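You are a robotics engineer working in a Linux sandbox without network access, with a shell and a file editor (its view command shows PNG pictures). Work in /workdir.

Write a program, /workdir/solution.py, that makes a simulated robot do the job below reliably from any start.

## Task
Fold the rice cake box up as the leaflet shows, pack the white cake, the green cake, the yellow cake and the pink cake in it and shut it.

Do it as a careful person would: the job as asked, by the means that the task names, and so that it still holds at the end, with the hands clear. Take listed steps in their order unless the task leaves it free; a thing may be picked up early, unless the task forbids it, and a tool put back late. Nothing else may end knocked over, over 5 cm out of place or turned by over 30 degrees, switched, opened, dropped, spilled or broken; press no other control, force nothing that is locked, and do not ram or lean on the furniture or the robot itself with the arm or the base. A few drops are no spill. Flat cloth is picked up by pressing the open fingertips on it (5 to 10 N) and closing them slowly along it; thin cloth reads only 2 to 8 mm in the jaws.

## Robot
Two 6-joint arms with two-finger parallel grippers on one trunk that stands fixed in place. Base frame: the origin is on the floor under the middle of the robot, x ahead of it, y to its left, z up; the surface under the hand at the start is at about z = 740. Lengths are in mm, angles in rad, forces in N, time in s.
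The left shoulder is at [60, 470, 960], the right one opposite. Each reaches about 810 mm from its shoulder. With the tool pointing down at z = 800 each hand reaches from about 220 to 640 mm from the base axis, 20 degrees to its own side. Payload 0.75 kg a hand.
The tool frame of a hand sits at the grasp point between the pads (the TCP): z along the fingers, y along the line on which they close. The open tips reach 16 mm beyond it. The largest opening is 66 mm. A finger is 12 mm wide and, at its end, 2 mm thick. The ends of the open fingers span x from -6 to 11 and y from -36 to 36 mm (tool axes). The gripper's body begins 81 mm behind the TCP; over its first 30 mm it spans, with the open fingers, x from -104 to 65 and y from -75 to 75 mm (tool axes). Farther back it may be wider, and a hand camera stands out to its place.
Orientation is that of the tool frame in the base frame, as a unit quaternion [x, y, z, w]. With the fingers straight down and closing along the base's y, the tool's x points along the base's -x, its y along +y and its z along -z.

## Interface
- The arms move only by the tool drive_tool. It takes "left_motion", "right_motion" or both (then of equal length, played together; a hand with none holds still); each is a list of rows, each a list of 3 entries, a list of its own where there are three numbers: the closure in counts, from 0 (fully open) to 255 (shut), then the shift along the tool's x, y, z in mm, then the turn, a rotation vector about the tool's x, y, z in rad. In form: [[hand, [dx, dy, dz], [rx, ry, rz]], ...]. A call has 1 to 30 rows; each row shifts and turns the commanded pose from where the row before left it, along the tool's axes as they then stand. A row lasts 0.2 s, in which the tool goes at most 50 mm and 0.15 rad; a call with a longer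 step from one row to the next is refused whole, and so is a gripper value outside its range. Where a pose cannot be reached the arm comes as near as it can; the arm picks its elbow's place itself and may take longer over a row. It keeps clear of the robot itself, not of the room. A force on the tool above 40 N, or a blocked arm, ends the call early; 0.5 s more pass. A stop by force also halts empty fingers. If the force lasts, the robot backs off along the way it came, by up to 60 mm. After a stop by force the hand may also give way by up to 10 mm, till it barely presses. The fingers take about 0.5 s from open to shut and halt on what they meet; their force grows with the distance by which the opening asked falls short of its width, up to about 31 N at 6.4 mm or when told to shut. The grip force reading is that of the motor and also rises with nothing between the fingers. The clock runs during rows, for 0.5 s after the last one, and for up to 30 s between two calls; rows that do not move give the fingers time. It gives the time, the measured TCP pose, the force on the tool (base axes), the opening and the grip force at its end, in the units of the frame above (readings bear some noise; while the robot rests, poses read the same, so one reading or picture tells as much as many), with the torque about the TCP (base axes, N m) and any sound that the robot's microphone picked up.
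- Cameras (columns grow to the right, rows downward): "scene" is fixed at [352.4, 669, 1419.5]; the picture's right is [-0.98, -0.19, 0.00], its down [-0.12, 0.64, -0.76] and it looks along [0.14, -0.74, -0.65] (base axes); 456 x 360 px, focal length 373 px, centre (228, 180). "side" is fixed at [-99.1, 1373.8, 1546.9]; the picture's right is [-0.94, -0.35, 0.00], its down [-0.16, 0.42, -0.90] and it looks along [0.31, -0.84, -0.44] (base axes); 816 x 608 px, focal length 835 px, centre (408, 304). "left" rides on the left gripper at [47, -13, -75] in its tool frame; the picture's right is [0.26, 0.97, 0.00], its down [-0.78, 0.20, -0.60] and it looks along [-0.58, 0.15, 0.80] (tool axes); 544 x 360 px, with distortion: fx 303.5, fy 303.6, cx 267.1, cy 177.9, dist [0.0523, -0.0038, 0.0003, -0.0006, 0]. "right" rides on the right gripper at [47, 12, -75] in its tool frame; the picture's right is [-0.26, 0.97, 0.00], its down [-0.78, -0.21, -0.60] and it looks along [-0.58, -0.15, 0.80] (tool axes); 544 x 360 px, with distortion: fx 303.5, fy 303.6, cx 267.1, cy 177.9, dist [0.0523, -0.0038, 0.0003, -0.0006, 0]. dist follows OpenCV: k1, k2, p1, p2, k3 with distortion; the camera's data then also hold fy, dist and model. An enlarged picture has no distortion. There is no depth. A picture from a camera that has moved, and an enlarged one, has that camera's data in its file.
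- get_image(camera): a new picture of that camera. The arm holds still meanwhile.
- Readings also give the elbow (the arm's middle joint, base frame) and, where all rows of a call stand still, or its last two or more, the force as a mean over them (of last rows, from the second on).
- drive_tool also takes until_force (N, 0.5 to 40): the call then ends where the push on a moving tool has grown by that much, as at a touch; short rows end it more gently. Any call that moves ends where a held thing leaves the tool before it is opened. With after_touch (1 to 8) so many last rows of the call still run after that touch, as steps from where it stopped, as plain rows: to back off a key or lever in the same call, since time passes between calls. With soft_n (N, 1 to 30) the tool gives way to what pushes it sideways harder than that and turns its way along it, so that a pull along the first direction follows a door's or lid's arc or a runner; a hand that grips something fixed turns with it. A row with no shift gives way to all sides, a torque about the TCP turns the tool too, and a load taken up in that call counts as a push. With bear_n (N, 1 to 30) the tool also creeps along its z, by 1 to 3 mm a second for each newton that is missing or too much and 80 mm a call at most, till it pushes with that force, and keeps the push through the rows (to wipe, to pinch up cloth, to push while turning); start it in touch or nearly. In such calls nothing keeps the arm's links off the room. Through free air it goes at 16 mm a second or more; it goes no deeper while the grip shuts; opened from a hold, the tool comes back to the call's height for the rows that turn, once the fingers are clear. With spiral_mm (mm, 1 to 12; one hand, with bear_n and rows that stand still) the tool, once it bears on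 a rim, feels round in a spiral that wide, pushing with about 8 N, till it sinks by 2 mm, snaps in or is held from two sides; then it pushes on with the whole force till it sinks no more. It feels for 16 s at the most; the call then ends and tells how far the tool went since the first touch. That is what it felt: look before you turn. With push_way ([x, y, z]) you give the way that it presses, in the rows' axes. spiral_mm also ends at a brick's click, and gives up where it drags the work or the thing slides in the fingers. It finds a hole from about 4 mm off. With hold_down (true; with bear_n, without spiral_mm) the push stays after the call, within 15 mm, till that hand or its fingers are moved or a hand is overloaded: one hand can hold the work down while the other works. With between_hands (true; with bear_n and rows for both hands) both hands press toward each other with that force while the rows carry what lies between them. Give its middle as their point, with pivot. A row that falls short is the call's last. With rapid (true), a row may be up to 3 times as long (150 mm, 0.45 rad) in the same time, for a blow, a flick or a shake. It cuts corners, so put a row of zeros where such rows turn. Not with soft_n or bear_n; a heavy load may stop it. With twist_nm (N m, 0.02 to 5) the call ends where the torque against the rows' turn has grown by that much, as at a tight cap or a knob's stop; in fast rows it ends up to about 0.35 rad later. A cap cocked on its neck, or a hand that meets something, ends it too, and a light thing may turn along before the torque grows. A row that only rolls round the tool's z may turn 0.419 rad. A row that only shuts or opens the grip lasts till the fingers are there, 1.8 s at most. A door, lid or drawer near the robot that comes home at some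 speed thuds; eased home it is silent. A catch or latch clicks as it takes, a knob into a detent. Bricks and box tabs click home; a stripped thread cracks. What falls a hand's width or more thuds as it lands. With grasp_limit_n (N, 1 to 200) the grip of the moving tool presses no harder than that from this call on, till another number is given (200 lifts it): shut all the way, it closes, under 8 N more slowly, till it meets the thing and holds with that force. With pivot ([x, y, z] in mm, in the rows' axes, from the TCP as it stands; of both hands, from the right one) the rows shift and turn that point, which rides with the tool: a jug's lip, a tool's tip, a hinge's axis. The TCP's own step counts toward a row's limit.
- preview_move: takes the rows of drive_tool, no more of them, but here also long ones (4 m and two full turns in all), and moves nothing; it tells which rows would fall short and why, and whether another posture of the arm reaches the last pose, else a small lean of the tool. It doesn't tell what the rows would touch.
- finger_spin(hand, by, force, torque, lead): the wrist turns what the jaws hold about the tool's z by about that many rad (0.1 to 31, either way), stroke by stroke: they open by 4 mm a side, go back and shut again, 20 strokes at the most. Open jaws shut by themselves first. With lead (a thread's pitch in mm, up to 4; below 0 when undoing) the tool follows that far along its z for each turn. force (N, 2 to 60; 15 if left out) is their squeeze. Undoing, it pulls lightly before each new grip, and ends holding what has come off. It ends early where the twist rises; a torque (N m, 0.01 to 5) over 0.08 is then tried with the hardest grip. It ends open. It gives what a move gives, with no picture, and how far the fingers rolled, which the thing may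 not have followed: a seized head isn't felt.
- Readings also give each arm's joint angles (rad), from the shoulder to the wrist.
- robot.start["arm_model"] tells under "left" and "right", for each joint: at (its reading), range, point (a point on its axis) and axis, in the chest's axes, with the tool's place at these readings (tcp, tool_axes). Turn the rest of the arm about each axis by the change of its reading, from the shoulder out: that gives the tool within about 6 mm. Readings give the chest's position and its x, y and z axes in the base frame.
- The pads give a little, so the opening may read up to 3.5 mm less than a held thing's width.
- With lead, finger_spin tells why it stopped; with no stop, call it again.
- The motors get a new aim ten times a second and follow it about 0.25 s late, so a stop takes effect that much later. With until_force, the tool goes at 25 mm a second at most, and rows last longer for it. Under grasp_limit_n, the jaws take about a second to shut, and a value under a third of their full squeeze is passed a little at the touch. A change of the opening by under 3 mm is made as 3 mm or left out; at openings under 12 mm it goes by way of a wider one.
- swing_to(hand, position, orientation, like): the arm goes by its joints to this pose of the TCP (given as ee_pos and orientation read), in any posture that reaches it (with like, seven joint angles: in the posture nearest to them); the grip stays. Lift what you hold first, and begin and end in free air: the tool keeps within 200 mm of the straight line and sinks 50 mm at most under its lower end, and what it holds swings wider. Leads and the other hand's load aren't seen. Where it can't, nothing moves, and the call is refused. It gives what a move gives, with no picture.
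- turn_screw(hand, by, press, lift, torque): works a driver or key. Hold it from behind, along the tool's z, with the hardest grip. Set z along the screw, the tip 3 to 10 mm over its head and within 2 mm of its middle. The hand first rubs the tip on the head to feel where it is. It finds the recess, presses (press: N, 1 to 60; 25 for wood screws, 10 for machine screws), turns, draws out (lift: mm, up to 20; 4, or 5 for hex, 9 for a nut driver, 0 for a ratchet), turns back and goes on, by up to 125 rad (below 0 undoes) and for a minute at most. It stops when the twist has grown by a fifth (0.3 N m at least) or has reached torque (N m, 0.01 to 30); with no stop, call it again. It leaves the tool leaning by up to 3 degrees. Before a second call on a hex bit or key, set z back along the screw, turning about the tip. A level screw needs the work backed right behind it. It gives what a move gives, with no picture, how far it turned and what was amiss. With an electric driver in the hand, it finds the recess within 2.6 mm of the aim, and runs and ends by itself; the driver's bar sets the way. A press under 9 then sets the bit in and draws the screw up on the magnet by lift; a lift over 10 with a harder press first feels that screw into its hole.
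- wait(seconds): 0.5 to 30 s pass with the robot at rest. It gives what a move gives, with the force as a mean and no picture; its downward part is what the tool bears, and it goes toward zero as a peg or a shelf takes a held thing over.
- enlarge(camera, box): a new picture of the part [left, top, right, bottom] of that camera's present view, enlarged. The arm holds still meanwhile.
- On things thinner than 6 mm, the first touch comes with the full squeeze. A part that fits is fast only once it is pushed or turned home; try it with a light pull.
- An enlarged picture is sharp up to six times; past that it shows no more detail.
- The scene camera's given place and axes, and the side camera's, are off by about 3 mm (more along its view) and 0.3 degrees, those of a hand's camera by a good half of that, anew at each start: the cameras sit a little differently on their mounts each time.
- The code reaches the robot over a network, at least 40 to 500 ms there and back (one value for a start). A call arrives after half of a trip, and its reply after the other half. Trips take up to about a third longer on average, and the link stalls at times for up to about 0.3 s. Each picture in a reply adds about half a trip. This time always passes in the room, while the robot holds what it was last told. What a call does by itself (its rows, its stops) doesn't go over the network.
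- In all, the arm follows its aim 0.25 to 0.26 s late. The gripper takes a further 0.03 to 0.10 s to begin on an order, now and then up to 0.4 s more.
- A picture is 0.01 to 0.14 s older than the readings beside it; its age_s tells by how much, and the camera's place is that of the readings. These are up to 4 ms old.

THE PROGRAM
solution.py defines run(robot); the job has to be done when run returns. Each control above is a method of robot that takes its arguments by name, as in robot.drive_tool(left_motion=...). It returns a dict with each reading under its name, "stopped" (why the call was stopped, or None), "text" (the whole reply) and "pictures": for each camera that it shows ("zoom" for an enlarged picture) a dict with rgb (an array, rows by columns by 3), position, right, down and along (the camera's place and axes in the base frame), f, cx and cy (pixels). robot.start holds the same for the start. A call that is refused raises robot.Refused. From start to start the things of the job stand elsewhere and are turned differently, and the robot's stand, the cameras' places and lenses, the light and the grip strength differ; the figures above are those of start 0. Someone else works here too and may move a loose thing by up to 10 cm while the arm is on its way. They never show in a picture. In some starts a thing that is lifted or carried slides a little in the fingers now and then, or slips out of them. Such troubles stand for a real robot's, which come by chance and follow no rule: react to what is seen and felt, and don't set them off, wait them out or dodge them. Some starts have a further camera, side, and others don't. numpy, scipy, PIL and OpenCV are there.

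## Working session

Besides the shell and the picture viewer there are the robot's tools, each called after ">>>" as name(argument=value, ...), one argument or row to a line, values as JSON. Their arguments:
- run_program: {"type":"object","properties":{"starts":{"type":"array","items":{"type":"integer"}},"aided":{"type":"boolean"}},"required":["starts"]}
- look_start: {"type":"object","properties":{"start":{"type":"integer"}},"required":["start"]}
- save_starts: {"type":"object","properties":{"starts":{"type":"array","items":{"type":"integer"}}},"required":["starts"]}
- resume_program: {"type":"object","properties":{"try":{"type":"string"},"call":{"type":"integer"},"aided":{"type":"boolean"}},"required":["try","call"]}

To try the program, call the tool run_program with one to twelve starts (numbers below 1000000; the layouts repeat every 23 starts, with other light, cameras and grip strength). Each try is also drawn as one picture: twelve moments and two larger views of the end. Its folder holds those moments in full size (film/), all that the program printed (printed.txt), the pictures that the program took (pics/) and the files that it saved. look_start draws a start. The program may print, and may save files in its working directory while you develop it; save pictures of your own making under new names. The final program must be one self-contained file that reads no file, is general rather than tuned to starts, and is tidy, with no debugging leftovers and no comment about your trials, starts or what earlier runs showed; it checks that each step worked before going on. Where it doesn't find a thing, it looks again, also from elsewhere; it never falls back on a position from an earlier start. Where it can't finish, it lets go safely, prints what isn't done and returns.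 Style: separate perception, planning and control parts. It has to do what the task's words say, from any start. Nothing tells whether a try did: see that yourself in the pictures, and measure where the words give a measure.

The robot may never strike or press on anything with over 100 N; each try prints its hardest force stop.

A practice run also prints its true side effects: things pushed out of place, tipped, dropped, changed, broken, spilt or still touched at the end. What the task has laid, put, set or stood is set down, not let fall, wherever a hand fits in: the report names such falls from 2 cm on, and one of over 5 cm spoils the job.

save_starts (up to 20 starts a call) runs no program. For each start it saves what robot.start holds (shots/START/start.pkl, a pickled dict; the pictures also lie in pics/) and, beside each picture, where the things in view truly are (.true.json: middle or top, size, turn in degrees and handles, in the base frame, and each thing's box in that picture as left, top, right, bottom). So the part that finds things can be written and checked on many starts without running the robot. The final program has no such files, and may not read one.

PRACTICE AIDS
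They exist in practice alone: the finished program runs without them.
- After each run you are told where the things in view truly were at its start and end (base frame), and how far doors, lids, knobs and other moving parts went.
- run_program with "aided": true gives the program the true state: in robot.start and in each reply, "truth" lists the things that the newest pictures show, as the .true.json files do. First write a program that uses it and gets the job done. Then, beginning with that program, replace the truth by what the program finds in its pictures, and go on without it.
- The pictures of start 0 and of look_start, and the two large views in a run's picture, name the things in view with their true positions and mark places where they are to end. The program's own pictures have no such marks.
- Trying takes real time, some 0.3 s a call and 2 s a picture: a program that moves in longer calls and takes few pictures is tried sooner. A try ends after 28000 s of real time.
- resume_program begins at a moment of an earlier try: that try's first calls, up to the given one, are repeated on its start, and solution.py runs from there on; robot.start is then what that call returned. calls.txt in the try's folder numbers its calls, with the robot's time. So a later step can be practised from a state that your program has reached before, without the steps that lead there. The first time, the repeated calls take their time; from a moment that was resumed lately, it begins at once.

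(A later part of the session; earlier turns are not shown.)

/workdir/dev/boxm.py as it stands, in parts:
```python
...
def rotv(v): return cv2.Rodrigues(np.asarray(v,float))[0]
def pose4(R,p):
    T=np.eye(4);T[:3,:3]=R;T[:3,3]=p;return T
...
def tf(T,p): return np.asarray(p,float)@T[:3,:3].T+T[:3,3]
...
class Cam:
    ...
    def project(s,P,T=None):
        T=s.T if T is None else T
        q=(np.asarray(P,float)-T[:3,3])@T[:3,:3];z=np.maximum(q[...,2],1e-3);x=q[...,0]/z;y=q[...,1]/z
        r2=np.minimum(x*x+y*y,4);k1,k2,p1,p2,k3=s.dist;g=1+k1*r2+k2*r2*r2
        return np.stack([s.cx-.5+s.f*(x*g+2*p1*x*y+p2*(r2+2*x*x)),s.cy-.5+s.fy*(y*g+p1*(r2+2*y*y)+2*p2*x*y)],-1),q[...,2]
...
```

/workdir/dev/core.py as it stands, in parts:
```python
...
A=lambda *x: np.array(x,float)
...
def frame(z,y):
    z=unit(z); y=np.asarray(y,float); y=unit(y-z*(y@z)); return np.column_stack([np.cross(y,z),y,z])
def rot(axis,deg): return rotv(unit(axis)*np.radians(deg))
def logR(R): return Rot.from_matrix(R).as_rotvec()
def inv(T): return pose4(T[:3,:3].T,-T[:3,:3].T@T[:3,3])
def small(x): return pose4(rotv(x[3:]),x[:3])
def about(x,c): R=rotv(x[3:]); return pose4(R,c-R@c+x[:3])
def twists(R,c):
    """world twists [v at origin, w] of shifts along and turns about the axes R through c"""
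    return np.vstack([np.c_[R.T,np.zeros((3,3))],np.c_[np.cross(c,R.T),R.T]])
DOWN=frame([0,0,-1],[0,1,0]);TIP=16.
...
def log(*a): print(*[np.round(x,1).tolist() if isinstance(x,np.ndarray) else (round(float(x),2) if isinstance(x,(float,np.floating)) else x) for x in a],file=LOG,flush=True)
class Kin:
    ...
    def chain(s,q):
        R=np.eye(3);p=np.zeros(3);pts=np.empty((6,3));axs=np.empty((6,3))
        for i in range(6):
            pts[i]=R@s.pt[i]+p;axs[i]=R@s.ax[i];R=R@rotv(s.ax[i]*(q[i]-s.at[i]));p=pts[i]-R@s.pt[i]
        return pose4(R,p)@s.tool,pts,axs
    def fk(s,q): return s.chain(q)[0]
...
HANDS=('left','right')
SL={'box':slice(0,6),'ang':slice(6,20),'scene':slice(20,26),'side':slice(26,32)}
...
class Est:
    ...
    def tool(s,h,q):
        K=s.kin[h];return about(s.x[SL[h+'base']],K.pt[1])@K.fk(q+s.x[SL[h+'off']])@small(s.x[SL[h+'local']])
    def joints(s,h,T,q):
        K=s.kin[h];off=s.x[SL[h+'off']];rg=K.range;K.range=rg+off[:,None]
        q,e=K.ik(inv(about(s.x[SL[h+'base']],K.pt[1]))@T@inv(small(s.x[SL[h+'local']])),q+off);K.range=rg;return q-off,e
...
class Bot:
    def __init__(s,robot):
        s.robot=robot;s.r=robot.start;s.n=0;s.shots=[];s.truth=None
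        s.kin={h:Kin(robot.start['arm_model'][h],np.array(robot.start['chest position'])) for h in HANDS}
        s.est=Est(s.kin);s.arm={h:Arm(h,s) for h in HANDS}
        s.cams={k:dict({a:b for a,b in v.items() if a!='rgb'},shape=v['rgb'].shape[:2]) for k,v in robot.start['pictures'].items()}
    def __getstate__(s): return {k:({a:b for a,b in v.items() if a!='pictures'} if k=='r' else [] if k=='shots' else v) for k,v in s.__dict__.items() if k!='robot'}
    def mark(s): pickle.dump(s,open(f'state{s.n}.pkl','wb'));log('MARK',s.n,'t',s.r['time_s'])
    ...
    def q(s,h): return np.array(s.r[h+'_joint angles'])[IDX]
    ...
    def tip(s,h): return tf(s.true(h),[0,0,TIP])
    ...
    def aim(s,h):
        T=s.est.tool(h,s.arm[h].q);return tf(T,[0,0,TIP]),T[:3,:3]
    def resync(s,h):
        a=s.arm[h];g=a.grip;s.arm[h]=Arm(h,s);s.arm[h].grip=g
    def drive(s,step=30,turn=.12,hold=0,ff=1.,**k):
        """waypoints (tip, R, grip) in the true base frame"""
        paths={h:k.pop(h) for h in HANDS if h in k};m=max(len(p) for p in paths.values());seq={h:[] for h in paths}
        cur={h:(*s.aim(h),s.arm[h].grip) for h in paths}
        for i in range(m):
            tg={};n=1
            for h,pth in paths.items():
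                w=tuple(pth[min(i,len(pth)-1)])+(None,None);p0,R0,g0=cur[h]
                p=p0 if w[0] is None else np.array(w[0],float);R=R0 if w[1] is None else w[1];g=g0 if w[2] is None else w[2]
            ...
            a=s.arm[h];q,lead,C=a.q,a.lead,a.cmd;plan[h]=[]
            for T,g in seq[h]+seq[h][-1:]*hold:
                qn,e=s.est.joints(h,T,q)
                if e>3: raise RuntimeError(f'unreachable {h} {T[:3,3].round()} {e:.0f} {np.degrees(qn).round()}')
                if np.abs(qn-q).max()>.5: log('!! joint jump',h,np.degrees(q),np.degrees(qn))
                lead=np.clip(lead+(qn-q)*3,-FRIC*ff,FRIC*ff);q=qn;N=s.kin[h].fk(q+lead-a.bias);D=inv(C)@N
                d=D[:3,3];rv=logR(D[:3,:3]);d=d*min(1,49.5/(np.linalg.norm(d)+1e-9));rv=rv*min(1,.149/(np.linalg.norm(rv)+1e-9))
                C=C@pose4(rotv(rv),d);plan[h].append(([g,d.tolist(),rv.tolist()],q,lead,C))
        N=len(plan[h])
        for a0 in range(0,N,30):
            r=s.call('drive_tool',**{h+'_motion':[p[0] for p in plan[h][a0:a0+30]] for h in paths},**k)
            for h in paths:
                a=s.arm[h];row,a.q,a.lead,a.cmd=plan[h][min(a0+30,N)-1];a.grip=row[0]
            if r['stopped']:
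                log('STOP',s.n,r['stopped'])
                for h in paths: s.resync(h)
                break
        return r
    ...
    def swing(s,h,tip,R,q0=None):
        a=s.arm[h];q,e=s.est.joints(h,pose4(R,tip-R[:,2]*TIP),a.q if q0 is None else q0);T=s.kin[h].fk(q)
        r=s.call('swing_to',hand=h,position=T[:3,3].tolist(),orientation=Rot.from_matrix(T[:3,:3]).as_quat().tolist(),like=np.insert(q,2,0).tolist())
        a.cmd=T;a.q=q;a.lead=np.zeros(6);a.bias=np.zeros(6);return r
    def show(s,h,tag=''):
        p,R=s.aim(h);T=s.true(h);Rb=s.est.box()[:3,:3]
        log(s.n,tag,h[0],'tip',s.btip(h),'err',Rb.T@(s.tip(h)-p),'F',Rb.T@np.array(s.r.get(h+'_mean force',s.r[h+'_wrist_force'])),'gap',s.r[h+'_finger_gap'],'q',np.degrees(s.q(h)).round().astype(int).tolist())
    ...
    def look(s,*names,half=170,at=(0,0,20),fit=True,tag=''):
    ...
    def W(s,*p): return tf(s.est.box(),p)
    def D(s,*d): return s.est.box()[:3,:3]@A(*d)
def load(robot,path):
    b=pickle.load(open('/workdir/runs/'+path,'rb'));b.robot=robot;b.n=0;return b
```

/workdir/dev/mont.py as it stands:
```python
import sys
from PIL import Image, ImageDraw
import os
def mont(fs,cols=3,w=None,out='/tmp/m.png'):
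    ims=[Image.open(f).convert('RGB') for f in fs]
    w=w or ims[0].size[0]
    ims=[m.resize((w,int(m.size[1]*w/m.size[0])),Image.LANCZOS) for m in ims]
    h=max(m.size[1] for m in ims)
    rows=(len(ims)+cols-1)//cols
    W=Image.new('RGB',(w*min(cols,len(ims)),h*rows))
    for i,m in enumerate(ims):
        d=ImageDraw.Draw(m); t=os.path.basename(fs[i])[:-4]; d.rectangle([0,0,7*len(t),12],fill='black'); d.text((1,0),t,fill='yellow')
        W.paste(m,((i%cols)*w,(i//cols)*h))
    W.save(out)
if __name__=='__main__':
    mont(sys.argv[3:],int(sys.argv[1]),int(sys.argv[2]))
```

>>> run_program(
  starts=[14],
  aided=true,
)

```text
start 14: the program ran to its end; ended at 33 s after 23 calls; force stops 0; side effects: none; picture: runs/009_start14/film.png
truly, at the start (base frame, mm): rice cake box middle [295.0, 65.0, 741.0], turned -58.0 degrees; white cake middle [402.0, -223.0, 767.0], turned -157.0 degrees; rice cake box inside top [297.0, 66.0, 743.0], turned -58.0 degrees; green cake middle [315.0, -263.0, 767.0], turned -149.0 degrees; yellow cake middle [442.0, -310.0, 767.0], turned -161.0 degrees; pink cake middle [355.0, -351.0, 767.0], turned -153.0 degrees; rice cake box right side middle [354.0, -30.0, 741.0], turned to 0.0 degrees (shut 90.0, open 0.0); rice cake box right front ear middle [262.0, -86.0, 741.0], turned to -0.0 degrees (shut 90.0, open 0.0); rice cake box front wall middle [205.0, 9.0, 741.0], turned to -0.0 degrees (shut 90.0, open 0.0); rice cake box wall top middle [181.0, -6.0, 741.0], turned to -0.0 degrees (shut 90.0, open 0.0); cake board middle [379.0, -287.0, 746.0], turned -155.0 degrees; rice cake box inner wall middle [158.0, -20.0, 741.0], turned to -0.0 degrees (shut 90.0, open 0.0); rice cake box right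 back ear middle [444.0, 26.0, 741.0], turned to 0.0 degrees (shut 90.0, open 0.0); rice cake box back wall middle [386.0, 121.0, 741.0], turned to -0.0 degrees (shut 90.0, open 0.0); rice cake box left side middle [237.0, 160.0, 741.0], turned to 0.0 degrees (shut 90.0, open 0.0); rice cake box left back ear middle [327.0, 215.0, 741.0], turned to 0.0 degrees (shut 90.0, open 0.0)
truly, at the end (base frame, mm): rice cake box middle [295.0, 65.0, 741.0], turned -58.0 degrees; white cake middle [402.0, -223.0, 767.0], turned -157.0 degrees; rice cake box inside top [297.0, 66.0, 743.0], turned -58.0 degrees; green cake middle [315.0, -263.0, 767.0], turned -149.0 degrees; yellow cake middle [442.0, -310.0, 767.0], turned -161.0 degrees; pink cake middle [355.0, -351.0, 767.0], turned -153.0 degrees; rice cake box right side middle [354.0, -30.0, 741.0], turned to 0.0 degrees (shut 90.0, open 0.0); rice cake box front wall middle [205.0, 9.0, 741.0], turned to -0.0 degrees (shut 90.0, open 0.0); rice cake box right front ear middle [262.0, -86.0, 741.0], turned to -0.0 degrees (shut 90.0, open 0.0); rice cake box wall top middle [181.0, -6.0, 741.0], turned to -0.0 degrees (shut 90.0, open 0.0); rice cake box back wall middle [386.0, 121.0, 741.0], turned to -0.0 degrees (shut 90.0, open 0.0); rice cake box inner wall middle [158.0, -20.0, 741.0], turned to -0.0 degrees (shut 90.0, open 0.0); rice cake box right back ear middle [444.0, 26.0, 741.0], turned to 0.0 degrees (shut 90.0, open 0.0); rice cake box left side middle [237.0, 160.0, 741.0], turned to 0.0 degrees (shut 90.0, open 0.0); rice cake box left back ear middle [327.0, 215.0, 741.0], turned to 0.0 degrees (shut 90.0, open 0.0); rice cake box left lid wing middle [421.0, 261.0, 741.0], turned to 0.0 degrees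 (shut 90.0, open 0.0)
truly, parts that move: rice cake box right side turns from 90 (shut) to 0 (open) degrees: 0 at the start, 0 to 0 on the way, 0 at the end; rice cake box right front ear turns from 90 (shut) to 0 (open) degrees: -0 at the start, -0 to -0 on the way, -0 at the end; rice cake box front wall turns from 90 (shut) to 0 (open) degrees: -0 at the start, -0 to -0 on the way, -0 at the end; rice cake box wall top turns from 90 (shut) to 0 (open) degrees: -0 at the start, -0 to -0 on the way, -0 at the end; rice cake box inner wall turns from 90 (shut) to 0 (open) degrees: -0 at the start, -0 to -0 on the way, -0 at the end; rice cake box right back ear turns from 90 (shut) to 0 (open) degrees: 0 at the start, 0 to 0 on the way, 0 at the end; rice cake box back wall turns from 90 (shut) to 0 (open) degrees: -0 at the start, -0 to -0 on the way, -0 at the end; rice cake box left side turns from 90 (shut) to 0 (open) degrees: 0 at the start, 0 to 0 on the way, 0 at the end
```

```bash
cd /workdir; d=$(ls -d runs/* | tail -1); cat $d/log.txt; tail -3 $d/calls.txt
```

```text
{'n': 486, 'inl': 468, 'of': 614, 'chi': 2.6523357645751577} [296.3, 63.6, 0.0, 0.0, -0.0, 0.6]
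3  l tip [21.8, 33.4, 150.5] err [-0.4, 4.3, -9.5] F [0.1, 6.9, -0.9] gap 66.0 q [57, 21, 91, 0, 70, 57]
4  ('left',) {'n': 120, 'inl': 119, 'of': 129, 'chi': 2.4} box [296.9, 64.2, 31.6] TRUE [295.0, 65.0, 741.0] 32.0 0 
5  l tip [63.5, 7.8, 109.6] err [-0.5, 5.1, -10.4] F [0.7, 8.5, -0.3] gap 66.0 q [57, 37, 73, -10, 84, -2]
6  ('left',) {'n': 88, 'inl': 88, 'of': 91, 'chi': 0.7} box [296.8, 64.2, 31.6] TRUE [295.0, 65.0, 741.0] 32.0 0 
7  l tip [68.5, -42.1, 97.2] err [-0.2, 5.1, -12.8] F [-3.1, 9.7, -0.1] gap 66.0 q [44, 41, 69, 19, 76, -91]
8  ('left',) {'n': 78, 'inl': 77, 'of': 79, 'chi': 1.3} box [296.7, 64.3, 31.6] TRUE [295.0, 65.0, 741.0] 32.0 0 
9  l tip [72.8, 61.9, 78.3] err [-0.4, 6.4, -11.7] F [1.6, -7.5, -2.1] gap 66.0 q [48, 33, 87, 4, 78, -52]
10  ('left',) {'n': 63, 'inl': 57, 'of': 72, 'chi': 0.8} box [296.7, 64.5, 31.6] TRUE [295.0, 65.0, 741.0] 32.0 0 
11  l tip [24.2, -16.6, 58.3] err [-1.7, 4.7, -11.7] F [-0.6, 5.1, 1.6] gap 66.0 q [51, 45, 69, 14, 80, 78]
12  ('left',) {'n': 47, 'inl': 47, 'of': 47, 'chi': 0.6} box [296.6, 64.7, 31.6] TRUE [295.0, 65.0, 741.0] 32.0 0 
14  r tip [-36.9, -58.2, 146.7] err [-5.9, -1.4, -13.3] F [-7.2, -5.3, -1.0] gap 66.0 q [63, 30, 77, 0, 65, 43]
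15  ('right',) {'n': 115, 'inl': 111, 'of': 116, 'chi': 2.2} box [296.2, 64.0, 31.6] TRUE [295.0, 65.0, 741.0] 32.0 0 
16  r tip [7.3, -86.7, 105.0] err [-4.9, -4.1, -15.0] F [0.5, 0.2, 3.3] gap 66.0 q [50, 29, 94, 36, 34, -52]
17  ('right',) {'n': 128, 'inl': 127, 'of': 139, 'chi': 1.1} box [296.2, 64.0, 31.6] TRUE [295.0, 65.0, 741.0] 32.0 0 
18  r tip [21.2, -115.6, 96.4] err [-6.2, -0.2, -13.6] F [-8.5, -5.2, 1.4] gap 66.0 q [61, 36, 78, -17, 55, -53]
19  ('right',) {'n': 157, 'inl': 157, 'of': 167, 'chi': 1.1} box [296.4, 64.1, 31.6] TRUE [295.0, 65.0, 741.0] 32.0 0 
20  r tip [-11.2, -75.4, 74.6] err [-6.2, -3.2, -15.4] F [6.2, 4.0, -3.1] gap 66.0 q [65, 28, 103, -37, 19, 57]
21  ('right',) {'n': 132, 'inl': 131, 'of': 151, 'chi': 0.8} box [296.3, 64.1, 31.6] TRUE [295.0, 65.0, 741.0] 32.0 0 
22  r tip [-25.4, -42.7, 56.2] err [-5.4, -3.3, -13.8] F [-8.5, -4.2, 1.9] gap 66.0 q [59, 41, 76, 16, 55, 67]
23  ('right',) {'n': 69, 'inl': 68, 'of': 72, 'chi': 0.8} box [296.3, 64.0, 31.6] TRUE [295.0, 65.0, 741.0] 32.0 0 
left [1.9, 0.3, 0.0, -3.9, -1.7, 2.4] [0.3, 0.4, 0.6, 0.3, 0.4, 0.4] [0.0, 0.4, 0.7] [-0.2, -1.2, -0.4]
right [0.4, 0.5, 0.2, -2.9, 0.4, -4.3] [0.3, 0.4, 0.5, 0.2, 0.2, 0.4] [0.4, 0.9, 0.4] [0.3, 1.0, 0.6]
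MARK 23 t 33.2
21 30.5 s get_image
22 33.2 s drive_tool
23 33.3 s get_image
```

```bash
cd /workdir; python3 - <<'E'
s=open('dev/core.py').read()
s=s.replace("def drive(s,step=30,turn=.12,hold=0,ff=1.,**k):","def drive(s,step=30,turn=.12,hold=0,ff=1.,learn=0,**k):")
s=s.replace("""                break
        return r
    def settle""","""                return r
        for h in paths:
            if learn: s.learn(h,learn)
        return r
    def learn(s,h,gain):
        a=s.arm[h];M=s.kin[h].fk(s.q(h));X=s.kin[h].fk(a.q)
        a.cmd=pose4(rotv(gain*logR(M[:3,:3]@X[:3,:3].T))@a.cmd[:3,:3],a.cmd[:3,3]+gain*(M[:3,3]-X[:3,3]))
    def settle""")
s=s.replace("a.cmd=T;a.q=q;a.lead=np.zeros(6);a.bias=np.zeros(6);return r","s.resync(h);return r")
s+='''
def arc(b,hinge,out,pts):
    """points (angle, radius) round a hinge point, box frame -> world"""
    return [b.W(*(A(*hinge)+r*(np.cos(np.radians(t))*A(*out)+np.sin(np.radians(t))*A(0,0,1)))) for t,r in pts]
'''
open('dev/core.py','w').write(s)
E
cat > solution.py <<'E'
import sys; sys.path.insert(0,'/workdir/dev')
from core import *
def run(robot):
    b=load(robot,'009_start14/state23.pkl');e=b.est
    b.learn('left',1);b.learn('right',1)
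    RR=frame(b.D(.25,.55,-.8),b.D(-1,.3,0))
    if RR[:,1]@b.aim('right')[1][:,1]<0: RR=frame(RR[:,2],-RR[:,1])
    RL=frame(b.D(0,-.6,-.8),b.D(0,1,0))
    b.drive(right=[(b.W(0,-10,50),RR,255)],left=[(b.W(40,170,100),RL,255)],learn=.7);b.show('right');b.show('left')
    b.drive(right=[(b.W(0,-10,15),)],left=[(b.W(40,150,15),)],step=15,learn=.5);b.show('right');b.show('left')
    for z in(8,4,0,-4,-8):
        b.drive(right=[(b.W(0,-10,z),)],left=[(b.W(40,150,max(z,-1)),)],hold=2);b.show('right',z);b.show('left',z)
    b.mark()
    for v in(140,136,132):
        b.drive(left=[(b.W(40,v,0),)],step=4,hold=1);b.show('left',v)
    b.mark()
    H=(40,86.5,1.5);O=(0,1,0)
    b.drive(left=[(p,) for p in arc(b,H,O,[(10,46),(20,46),(30,46)])],step=5);b.show('left');b.look('scene',fit=False,at=(0,80,20),half=130)
    b.mark()
E
```

```text
(no output)
```

>>> resume_program(
  try="009_start14",
  call=23,
  aided=true,
)

```text
start 14: the program crashed; ended at 38 s after 2 calls; force stops 1, the hardest at 48 N; side effects: none; picture: runs/010_start14/film.png
truly, at the start (base frame, mm): rice cake box middle [295.0, 65.0, 741.0], turned -58.0 degrees; white cake middle [402.0, -223.0, 767.0], turned -157.0 degrees; rice cake box inside top [297.0, 66.0, 743.0], turned -58.0 degrees; green cake middle [315.0, -263.0, 767.0], turned -149.0 degrees; yellow cake middle [442.0, -310.0, 767.0], turned -161.0 degrees; pink cake middle [355.0, -351.0, 767.0], turned -153.0 degrees; rice cake box right side middle [354.0, -30.0, 741.0], turned to 0.0 degrees (shut 90.0, open 0.0); rice cake box right front ear middle [262.0, -86.0, 741.0], turned to -0.0 degrees (shut 90.0, open 0.0); rice cake box front wall middle [205.0, 9.0, 741.0], turned to -0.0 degrees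 (shut 90.0, open 0.0); rice cake box wall top middle [181.0, -6.0, 741.0], turned to -0.0 degrees (shut 90.0, open 0.0); cake board middle [379.0, -287.0, 746.0], turned -155.0 degrees; rice cake box inner wall middle [158.0, -20.0, 741.0], turned to -0.0 degrees (shut 90.0, open 0.0); rice cake box right back ear middle [444.0, 26.0, 741.0], turned to 0.0 degrees (shut 90.0, open 0.0); rice cake box back wall middle [386.0, 121.0, 741.0], turned to -0.0 degrees (shut 90.0, open 0.0); rice cake box left side middle [237.0, 160.0, 741.0], turned to 0.0 degrees (shut 90.0, open 0.0); rice cake box left back ear middle [327.0, 215.0, 741.0], turned to 0.0 degrees (shut 90.0, open 0.0)
truly, at the end (base frame, mm): rice cake box middle [295.0, 65.0, 741.0], turned -58.0 degrees; white cake middle [402.0, -223.0, 767.0], turned -157.0 degrees; rice cake box inside top [297.0, 66.0, 743.0], turned -58.0 degrees; green cake middle [315.0, -263.0, 767.0], turned -149.0 degrees; yellow cake middle [442.0, -310.0, 767.0], turned -161.0 degrees; pink cake middle [355.0, -351.0, 767.0], turned -153.0 degrees; rice cake box right side middle [354.0, -30.0, 741.0], turned to 0.0 degrees (shut 90.0, open 0.0); rice cake box left side middle [237.0, 160.0, 741.0], turned to 0.0 degrees (shut 90.0, open 0.0); rice cake box front wall middle [205.0, 9.0, 741.0], turned to -0.0 degrees (shut 90.0, open 0.0); rice cake box left back ear middle [327.0, 215.0, 741.0], turned to 0.0 degrees (shut 90.0, open 0.0); rice cake box back wall middle [386.0, 121.0, 741.0], turned to -0.0 degrees (shut 90.0, open 0.0); rice cake box wall top middle [181.0, -6.0, 741.0], turned to -0.0 degrees (shut 90.0, open 0.0); rice cake box right front ear middle [262.0, -86.0, 741.0], turned to -0.0 degrees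 (shut 90.0, open 0.0); rice cake box right back ear middle [444.0, 26.0, 741.0], turned to 0.0 degrees (shut 90.0, open 0.0); rice cake box inner wall middle [158.0, -20.0, 741.0], turned to -0.0 degrees (shut 90.0, open 0.0); rice cake box left front ear middle [145.0, 103.0, 741.0], turned to -0.0 degrees (shut 90.0, open 0.0)
truly, parts that move: rice cake box right side turns from 90 (shut) to 0 (open) degrees: 0 at the start, 0 to 0 on the way, 0 at the end; rice cake box right front ear turns from 90 (shut) to 0 (open) degrees: -0 at the start, -0 to -0 on the way, -0 at the end; rice cake box front wall turns from 90 (shut) to 0 (open) degrees: -0 at the start, -0 to -0 on the way, -0 at the end; rice cake box wall top turns from 90 (shut) to 0 (open) degrees: -0 at the start, -0 to -0 on the way, -0 at the end; rice cake box inner wall turns from 90 (shut) to 0 (open) degrees: -0 at the start, -0 to -0 on the way, -0 at the end; rice cake box right back ear turns from 90 (shut) to 0 (open) degrees: 0 at the start, 0 to 0 on the way, 0 at the end; rice cake box back wall turns from 90 (shut) to 0 (open) degrees: -0 at the start, -0 to -0 on the way, -0 at the end; rice cake box left side turns from 90 (shut) to 0 (open) degrees: 0 at the start, 0 to 0 on the way, 0 at the end
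Traceback (most recent call last):
  File "solution.py", line 12, in run
    b.drive(right=[(b.W(0,-10,z),)],left=[(b.W(40,150,max(z,-1)),)],hold=2);b.show('right',z);b.show('left',z)
    ~~~~~~~^^^^^^^^^^^^^^^^^^^^^^^^^^^^^^^^^^^^^^^^^^^^^^^^^^^^^^^^^^^^^^^^
  File "/workdir/dev/core.py", line 184, in drive
    if e>3: raise RuntimeError(f'unreachable {h} {T[:3,3].round()} {e:.0f} {np.degrees(qn).round()}')
            ^^^^^^^^^^^^^^^^^^^^^^^^^^^^^^^^^^^^^^^^^^^^^^^^^^^^^^^^^^^^^^^^^^^^^^^^^^^^^^^^^^^^^^^^^
RuntimeError: unreachable left [247. 221. 761.] 7 [ 48.  21. 154. 173.  34. -91.]
```

```bash
cd /workdir; d=$(ls -d runs/* | tail -1); cat $d/log.txt; tail -3 $d/calls.txt; python3 dev/mont.py 2 600 $d/v*.png $d/film/11*
```

```text
!! joint jump left [42.9, -10.9, 153.8, 68.3, 11.1, 9.4] [46.6, -9.6, 156.7, 126.2, 9.0, -42.8]
1  r tip [-0.7, -11.3, 48.3] err [-0.7, -1.3, -1.7] F [8.2, 2.5, -3.9] gap 0.0 q [56, 40, 89, 53, 31, 98]
1  l tip [41.6, 168.0, 97.9] err [1.6, -2.0, -2.1] F [-1.0, -1.7, 0.9] gap 0.0 q [46, -9, 156, 123, 9, -41]
STOP 2 stopped in row 5 (left hand): the force on the tool passed its limit at 48 N (the readings are from after the stop) (hand on the robot's body); the commanded pose is now the measured one
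2  r tip [-3.7, -10.7, 26.9] err [0.0, 0.0, 0.0] F [0.7, 1.0, -3.0] gap 0.0 q [56, 42, 89, 57, 29, 94]
2  l tip [41.1, 161.1, 63.8] err [0.0, 0.0, 0.0] F [0.4, 6.6, 19.3] gap 0.0 q [47, 2, 157, 166, 19, -82]
23 33.3 s get_image
24 36.5 s drive_tool
25 38.0 s drive_toolTraceback (most recent call last):
  File "/workdir/dev/mont.py", line 16, in <module>
    mont(sys.argv[3:],int(sys.argv[1]),int(sys.argv[2]))
    ~~~~^^^^^^^^^^^^^^^^^^^^^^^^^^^^^^^^^^^^^^^^^^^^^^^^
  File "/workdir/dev/mont.py", line 5, in mont
    ims=[Image.open(f).convert('RGB') for f in fs]
         ~~~~~~~~~~^^^
    fp = builtins.open(filename, "rb")
FileNotFoundError: [Errno 2] No such file or directory: 'runs/010_start14/v*.png'
```

View /tmp/m.png

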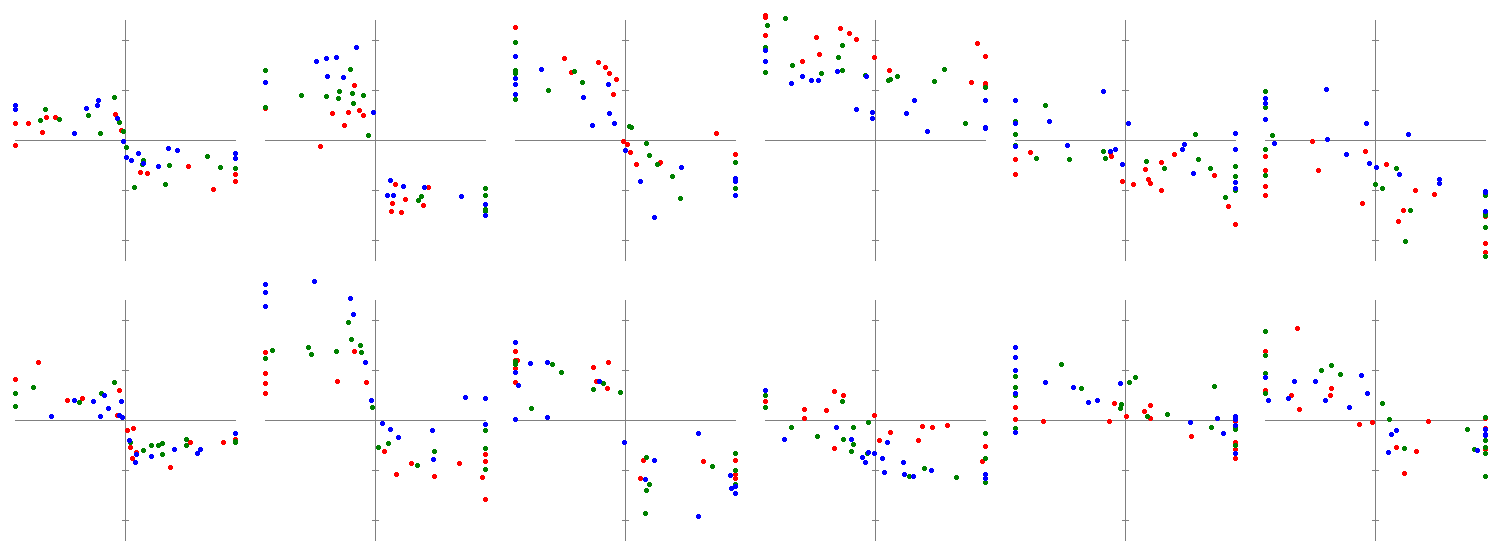

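```bash
cd /workdir; cat > /tmp/top.py <<'E'
import sys,pickle,numpy as np,cv2
sys.path.insert(0,'dev')
from boxm import *
def top(pic,z,S=.45):
    cam=Cam(pic);X,Y=np.meshgrid(np.arange(950,-100,-1/S),np.arange(800,-600,-1/S),indexing='ij')
    px,d=cam.project(np.dstack([X,Y,X*0+z]));px[d<1]=-10
    im=cv2.remap(pic['rgb'],px[...,0].astype('f4'),px[...,1].astype('f4'),cv2.INTER_LINEAR)
    for x in range(0,950,100):
        cv2.putText(im,str(x),(0,int((950-x)*S)+4),0,.35,(255,255,0))
        for y in range(-500,800,100): cv2.circle(im,(int((800-y)*S),int((950-x)*S)),1,(255,0,0),-1)
    for y in range(-500,800,100): cv2.putText(im,str(y),(int((800-y)*S)-10,10),0,.35,(255,255,0))
    return im
L=[(7,'scene',833),(0,'side',833),(11,'scene',833),(7,'scene',740),(4,'side',740),(12,'side',740)]
ims=[top(pickle.load(open(f'shots/{s}/start.pkl','rb'))['pictures'][c],z) for s,c,z in L]
cv2.imwrite('/tmp/m.png',np.vstack([np.hstack(ims[:3]),np.hstack(ims[3:])])[...,::-1])
for s in range(0,23,3):
    m=pickle.load(open(f'shots/{s}/start.pkl','rb'))['arm_model'];print(s,m['left']['point'][1],m['right']['point'][1])
E
python3 /tmp/top.py
```

```text
0 [60.0, 470.0, 0.0] [60.0, -470.0, 0.0]
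3 [60.0, 470.0, 0.0] [60.0, -470.0, 0.0]
6 [60.0, 470.0, 0.0] [60.0, -470.0, 0.0]
9 [60.0, 470.0, 0.0] [60.0, -470.0, 0.0]
12 [60.0, 470.0, 0.0] [60.0, -470.0, 0.0]
15 [60.0, 470.0, 0.0] [60.0, -470.0, 0.0]
18 [60.0, 470.0, 0.0] [60.0, -470.0, 0.0]
21 [60.0, 470.0, 0.0] [60.0, -470.0, 0.0]
```

View /tmp/m.png

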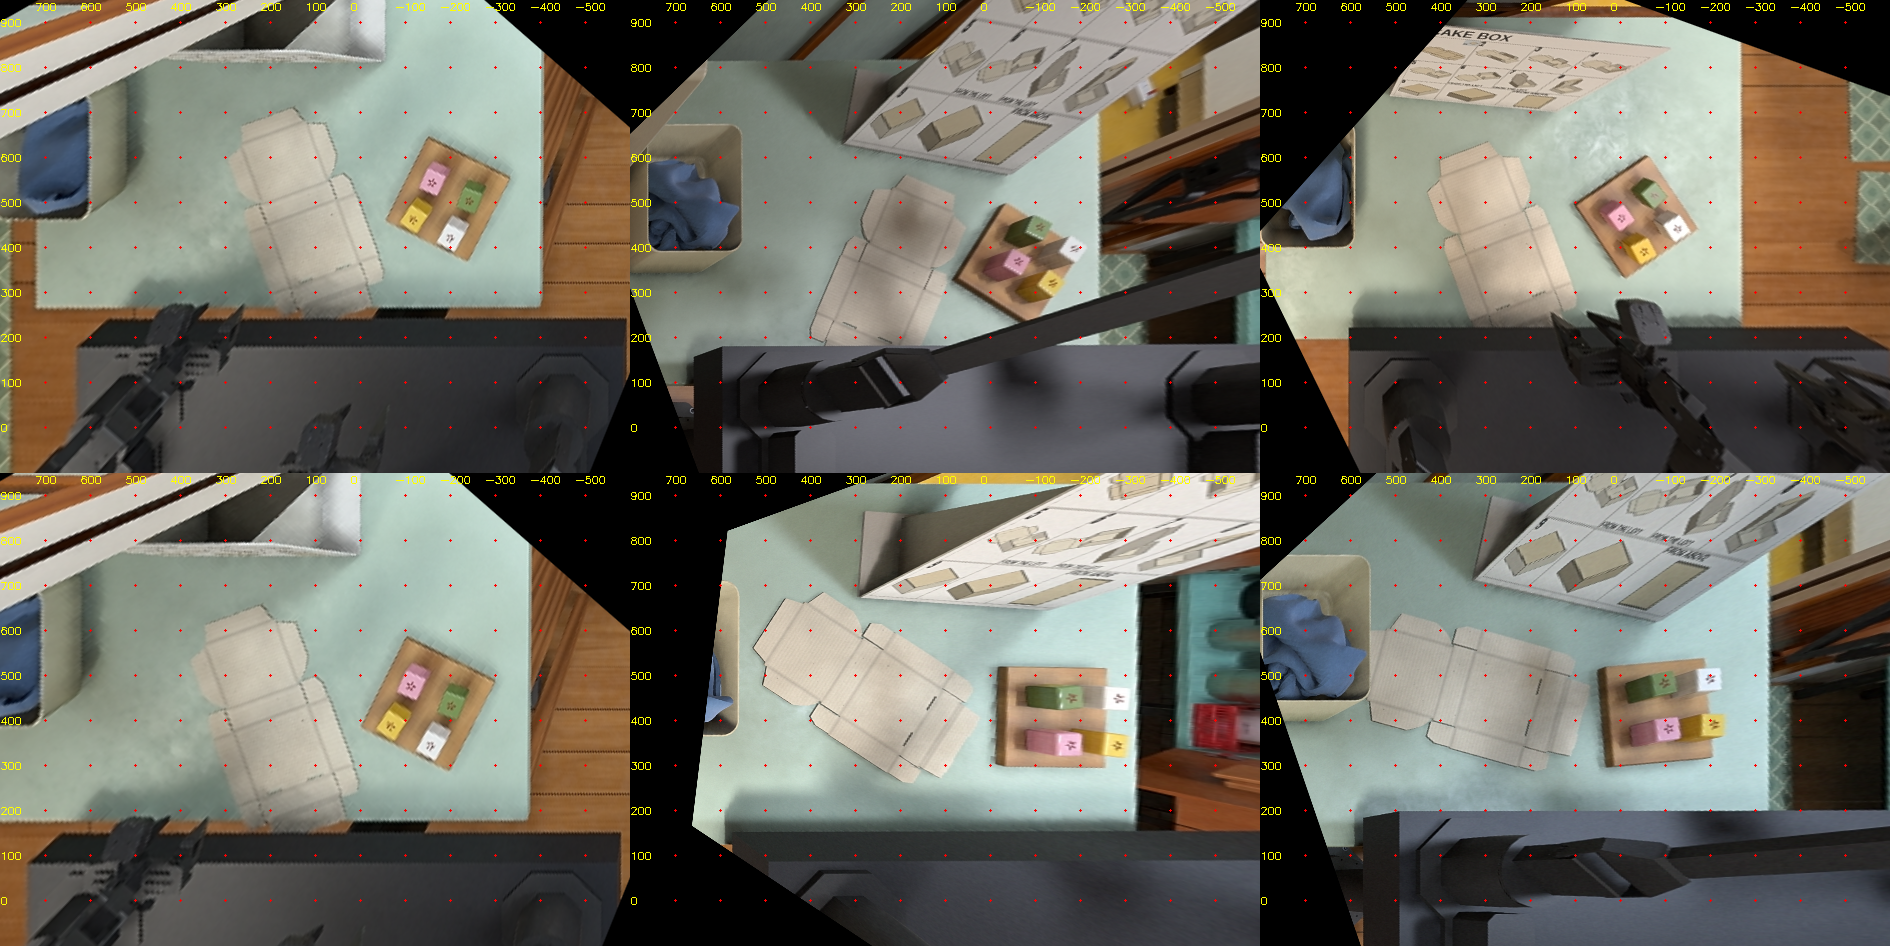

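```bash
cd /workdir
cat > solution.py <<'E'
import sys; sys.path.insert(0,'/workdir/dev')
from core import *
def run(robot):
    b=load(robot,'009_start14/state23.pkl');e=b.est
    b.learn('left',1);b.learn('right',1)
    RL=frame(b.D(0,-.3,-.95),b.D(-1,0,0))
    RR=frame(b.D(0,.6,-.8),b.D(0,1,0))
    b.drive(left=[(b.W(20,10,150),RL,255)],right=[(b.W(20,-160,70),RR,255)],learn=.7);b.show('right');b.show('left')
    b.drive(left=[(b.W(20,10,15),)],right=[(b.W(20,-150,15),)],step=15,learn=.5);b.show('right');b.show('left')
    for z in(8,4,0,-4,-8):
        b.drive(left=[(b.W(20,10,z),)],right=[(b.W(20,-150,max(z,-1)),)],hold=2);b.show('right',z);b.show('left',z)
    b.mark()
    for v in(140,136,132):
        b.drive(right=[(b.W(20,-v,0),)],step=4,hold=1);b.show('right',v)
    b.mark()
    H=(20,-86.5,1.5);O=(0,-1,0)
    b.drive(right=[(p,) for p in arc(b,H,O,[(10,46),(20,46),(30,46)])],step=5);b.show('right');b.look('scene',fit=False,at=(0,-80,20),half=130)
    b.mark()
E
cat > dev/last.sh <<'E'
#!/bin/bash
# last.sh [cols] [width]: log and montage of the newest run
cd /workdir; d=$(ls -d runs/* | tail -1); echo $d $(tail -1 $d/calls.txt); cat $d/log.txt; rm -f /tmp/m.png
ls $d/v*.png >/dev/null 2>&1 && python3 dev/mont.py ${1:-3} ${2:-456} $d/v*.png
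true
E
chmod +x dev/last.sh
```

```text
(no output)
```

>>> resume_program(
  try="009_start14",
  call=23,
  aided=true,
)

```text
start 14: the program crashed; ended at 33 s after 0 calls; force stops 0; side effects: none; picture: runs/011_start14/film.png
truly, at the start (base frame, mm): rice cake box middle [295.0, 65.0, 741.0], turned -58.0 degrees; white cake middle [402.0, -223.0, 767.0], turned -157.0 degrees; rice cake box inside top [297.0, 66.0, 743.0], turned -58.0 degrees; green cake middle [315.0, -263.0, 767.0], turned -149.0 degrees; yellow cake middle [442.0, -310.0, 767.0], turned -161.0 degrees; pink cake middle [355.0, -351.0, 767.0], turned -153.0 degrees; rice cake box right side middle [354.0, -30.0, 741.0], turned to 0.0 degrees (shut 90.0, open 0.0); rice cake box right front ear middle [262.0, -86.0, 741.0], turned to -0.0 degrees (shut 90.0, open 0.0); rice cake box front wall middle [205.0, 9.0, 741.0], turned to -0.0 degrees (shut 90.0, open 0.0); rice cake box wall top middle [181.0, -6.0, 741.0], turned to -0.0 degrees (shut 90.0, open 0.0); cake board middle [379.0, -287.0, 746.0], turned -155.0 degrees; rice cake box inner wall middle [158.0, -20.0, 741.0], turned to -0.0 degrees (shut 90.0, open 0.0); rice cake box right back ear middle [444.0, 26.0, 741.0], turned to 0.0 degrees (shut 90.0, open 0.0); rice cake box back wall middle [386.0, 121.0, 741.0], turned to -0.0 degrees (shut 90.0, open 0.0); rice cake box left side middle [237.0, 160.0, 741.0], turned to 0.0 degrees (shut 90.0, open 0.0); rice cake box left back ear middle [327.0, 215.0, 741.0], turned to 0.0 degrees (shut 90.0, open 0.0)
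truly, at the end (base frame, mm): rice cake box middle [295.0, 65.0, 741.0], turned -58.0 degrees; white cake middle [402.0, -223.0, 767.0], turned -157.0 degrees; rice cake box inside top [297.0, 66.0, 743.0], turned -58.0 degrees; green cake middle [315.0, -263.0, 767.0], turned -149.0 degrees; yellow cake middle [442.0, -310.0, 767.0], turned -161.0 degrees; pink cake middle [355.0, -351.0, 767.0], turned -153.0 degrees; rice cake box right side middle [354.0, -30.0, 741.0], turned to 0.0 degrees (shut 90.0, open 0.0); rice cake box front wall middle [205.0, 9.0, 741.0], turned to -0.0 degrees (shut 90.0, open 0.0); rice cake box right front ear middle [262.0, -86.0, 741.0], turned to -0.0 degrees (shut 90.0, open 0.0); rice cake box wall top middle [181.0, -6.0, 741.0], turned to -0.0 degrees (shut 90.0, open 0.0); rice cake box back wall middle [386.0, 121.0, 741.0], turned to -0.0 degrees (shut 90.0, open 0.0); rice cake box inner wall middle [158.0, -20.0, 741.0], turned to -0.0 degrees (shut 90.0, open 0.0); rice cake box right back ear middle [444.0, 26.0, 741.0], turned to 0.0 degrees (shut 90.0, open 0.0); rice cake box left side middle [237.0, 160.0, 741.0], turned to 0.0 degrees (shut 90.0, open 0.0); rice cake box left back ear middle [327.0, 215.0, 741.0], turned to 0.0 degrees (shut 90.0, open 0.0); rice cake box left lid wing middle [421.0, 261.0, 741.0], turned to 0.0 degrees (shut 90.0, open 0.0)
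truly, parts that move: rice cake box right side turns from 90 (shut) to 0 (open) degrees: 0 at the start, 0 to 0 on the way, 0 at the end; rice cake box right front ear turns from 90 (shut) to 0 (open) degrees: -0 at the start, -0 to -0 on the way, -0 at the end; rice cake box front wall turns from 90 (shut) to 0 (open) degrees: -0 at the start, -0 to -0 on the way, -0 at the end; rice cake box wall top turns from 90 (shut) to 0 (open) degrees: -0 at the start, -0 to -0 on the way, -0 at the end; rice cake box inner wall turns from 90 (shut) to 0 (open) degrees: -0 at the start, -0 to -0 on the way, -0 at the end; rice cake box right back ear turns from 90 (shut) to 0 (open) degrees: 0 at the start, 0 to 0 on the way, 0 at the end; rice cake box back wall turns from 90 (shut) to 0 (open) degrees: -0 at the start, -0 to -0 on the way, -0 at the end; rice cake box left side turns from 90 (shut) to 0 (open) degrees: 0 at the start, 0 to 0 on the way, 0 at the end
Traceback (most recent call last):
  File "solution.py", line 8, in run
    b.drive(left=[(b.W(20,10,150),RL,255)],right=[(b.W(20,-160,70),RR,255)],learn=.7);b.show('right');b.show('left')
    ~~~~~~~^^^^^^^^^^^^^^^^^^^^^^^^^^^^^^^^^^^^^^^^^^^^^^^^^^^^^^^^^^^^^^^^^^^^^^^^^^
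  File "/workdir/dev/core.py", line 184, in drive
    if e>3: raise RuntimeError(f'unreachable {h} {T[:3,3].round()} {e:.0f} {np.degrees(qn).round()}')
            ^^^^^^^^^^^^^^^^^^^^^^^^^^^^^^^^^^^^^^^^^^^^^^^^^^^^^^^^^^^^^^^^^^^^^^^^^^^^^^^^^^^^^^^^^
RuntimeError: unreachable left [306.  87. 905.] 9 [ 55.  13. 104.   5.  46. 173.]
```

```bash
cd /workdir; dev/last.sh 2 600
```

```text
runs/011_start14 23 33.3 s get_image
```

View /tmp/m.png

```text
The path /tmp/m.png does not exist. Please provide a valid path.
```

```bash
cd /workdir; cat >> dev/core.py <<'E'
def hand_spheres(h,grip):
    """x,y,z,r in the tool frame"""
    g=33*(1-grip/255);S=[]
    for s in(1,-1):
        for d,xs,r in((3,(-3,3),2.5),(12,(-5,5),4),(24,(-6,6),6.5),(38,(-8,8),8.5),(54,(-11,13),10.5),(72,(-14,2,21),11),(88,(-10,14),11)):
            for x in xs: S.append((x,s*(g+d*.078+r-(1.5 if d<20 else .5)),TIP-d,r))
        for y in(20,42,63):
            S+=[(x,s*y,z,12) for x,z in((-8,-89),(12,-89),(-12,-104),(18,-104))]
    S+=[(47,-13 if h=='left' else 13,-75,14),(33,-13 if h=='left' else 13,-85,8),(0,0,-98,24),(-8,0,-128,30),(-8,0,-155,30),(-48,0,-128,16),(0,0,-190,33)]
    S+=[(x,y,z,17) for y in(-9,9) for x,z in((-72,-108),(-90,-116),(-66,-128),(-84,-134))]
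    return np.array(S,float)
def body(b,h,q,grip):
    K=b.kin[h];T,p,a=K.chain(q+b.est.x[SL[h+'off']]);S=hand_spheres(h,grip)
    fore=p[2]+(p[4]-p[2])*np.linspace(0,1,9)[:,None]
    return np.r_[tf(T,S[:,:3]),fore],np.r_[S[:,3],np.full(9,33.)]
def box_gap(P,lo,hi):
    d=np.maximum(np.maximum(lo-P,P-hi),0);return np.linalg.norm(d,axis=1)+np.minimum(np.maximum(lo-P,P-hi).max(1),0)
def gaps(b,h,q,grip,oq=None):
    P,r=body(b,h,q,grip);o='left' if h=='right' else 'right';Q,rq=body(b,o,b.arm[o].q if oq is None else oq,b.arm[o].grip)
    return dict(stand=(box_gap(P,A(-400,-600,793),A(180,600,833))-r).min(),table=(P[:,2]-740-r)[r>6].min(),arm=(np.linalg.norm(P[:,None]-Q[None],axis=2)-r[:,None]-rq[None]).min())
def solve(b,h,tip,R):
    K=b.kin[h];T=pose4(R,tip-R[:,2]*TIP);w=tip-R[:,2]*216;d=w-K.pt[1];best=None
    q1=np.arctan2(d[1],d[0])*K.ax[0][2]
    for q6 in(-2,0,2):
        for q4 in(0,-1,1):
            q,e=b.est.joints(h,T,A(q1,.5,1.4,q4,.9,q6))
            if e<1:
                c=abs(q[3])+(q[4]<0)*1+.1*abs(q[5]-b.arm[h].q[5])
                if best is None or c<best[0]: best=(c,q)
                break
    if best is None: raise RuntimeError(f'no posture {h} {tip.round()}')
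    return best[1]
def travel(b,learn=.6,lift=0,**goals):
    """joint-space move; goals: hand=(tip,R,grip)"""
    qs={h:solve(b,h,g[0],g[1]) for h,g in goals.items()};n=max(int(np.abs(qs[h]-b.arm[h].q).max()/.1)+1 for h in goals);P={}
    for h,g in goals.items():
        P[h]=[]
        for t in np.linspace(0,1,n+1)[1:]:
            T=b.est.tool(h,b.arm[h].q+(qs[h]-b.arm[h].q)*t);p=tf(T,[0,0,TIP]);p0=b.aim(h)[0]
            p[2]=max(p[2],p0[2]+(g[0][2]-p0[2])*t+lift*np.sin(np.pi*t)**.6);P[h].append((p,T[:3,:3],g[2] if len(g)>2 else None))
    return b.drive(step=45,turn=.14,learn=learn,**P)
E
cat > dev/dry.py <<'E'
"""dry run of solution.py on a perfect follower: python3 dev/dry.py STATE.pkl"""
import sys,os,runpy;sys.path.insert(0,'/workdir/dev');os.makedirs('/tmp/dry',exist_ok=True);os.chdir('/tmp/dry');open('log.txt','w')
import core;from core import *
def call(s,name,**k):
    s.n+=1
    return dict(stopped=None,text='',pictures={})
worst={}
old=Bot.drive
def drive(s,**k):
    q0={h:s.arm[h].q.copy() for h in HANDS};hs=[h for h in HANDS if h in k];k['learn']=0
    s.trace=[];r=old(s,**k)
    for h in HANDS: s.r[h+'_joint angles']=np.insert(s.arm[h].q,2,0)
    for h in hs:
        G=[gaps(s,h,qq[h],s.arm[h].grip,qq.get('left' if h=='right' else 'right')) for qq in s.trace]
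        m={a:min(g[a] for g in G) for a in G[0]};Q=np.degrees([qq[h] for qq in s.trace])
        if m['stand']<10 or m['table']<2 or m['arm']<12 or np.abs(Q[:,4]).min()<12: print('WARN',s.n,h,{a:round(v) for a,v in m.items()},'q5min',np.abs(Q[:,4]).min().round(),Q[-1].round())
    s.rows=getattr(s,'rows',0)+len(s.trace);return r
Bot.call=call;Bot.drive=drive;Bot.look=lambda s,*a,**k:None;Bot.mark=lambda s:None;Bot.learn=lambda *a:None
runpy.run_path('/workdir/solution.py')['run'](None)
print(''.join(l for l in open('log.txt') if l.startswith('!!')),'dry ok')
E
python3 - <<'E'
s=open('/workdir/dev/core.py').read()
s=s.replace("        N=len(plan[h])\n","        N=len(plan[h]);s.trace=[{h:plan[h][i][1] for h in paths} for i in range(N)]\n")
open('/workdir/dev/core.py','w').write(s)
s=open('/workdir/solution.py').read()
s=s.replace("b.D(-1,0,0))","b.D(1,0,0))").replace("b.drive(left=[(b.W(20,10,150),RL,255)],right=[(b.W(20,-160,70),RR,255)],learn=.7)","travel(b,left=(b.W(20,10,150),RL,255),right=(b.W(20,-160,70),RR,255))")
open('/workdir/solution.py','w').write(s)
E
python3 dev/dry.py
```

```text
 dry ok
```

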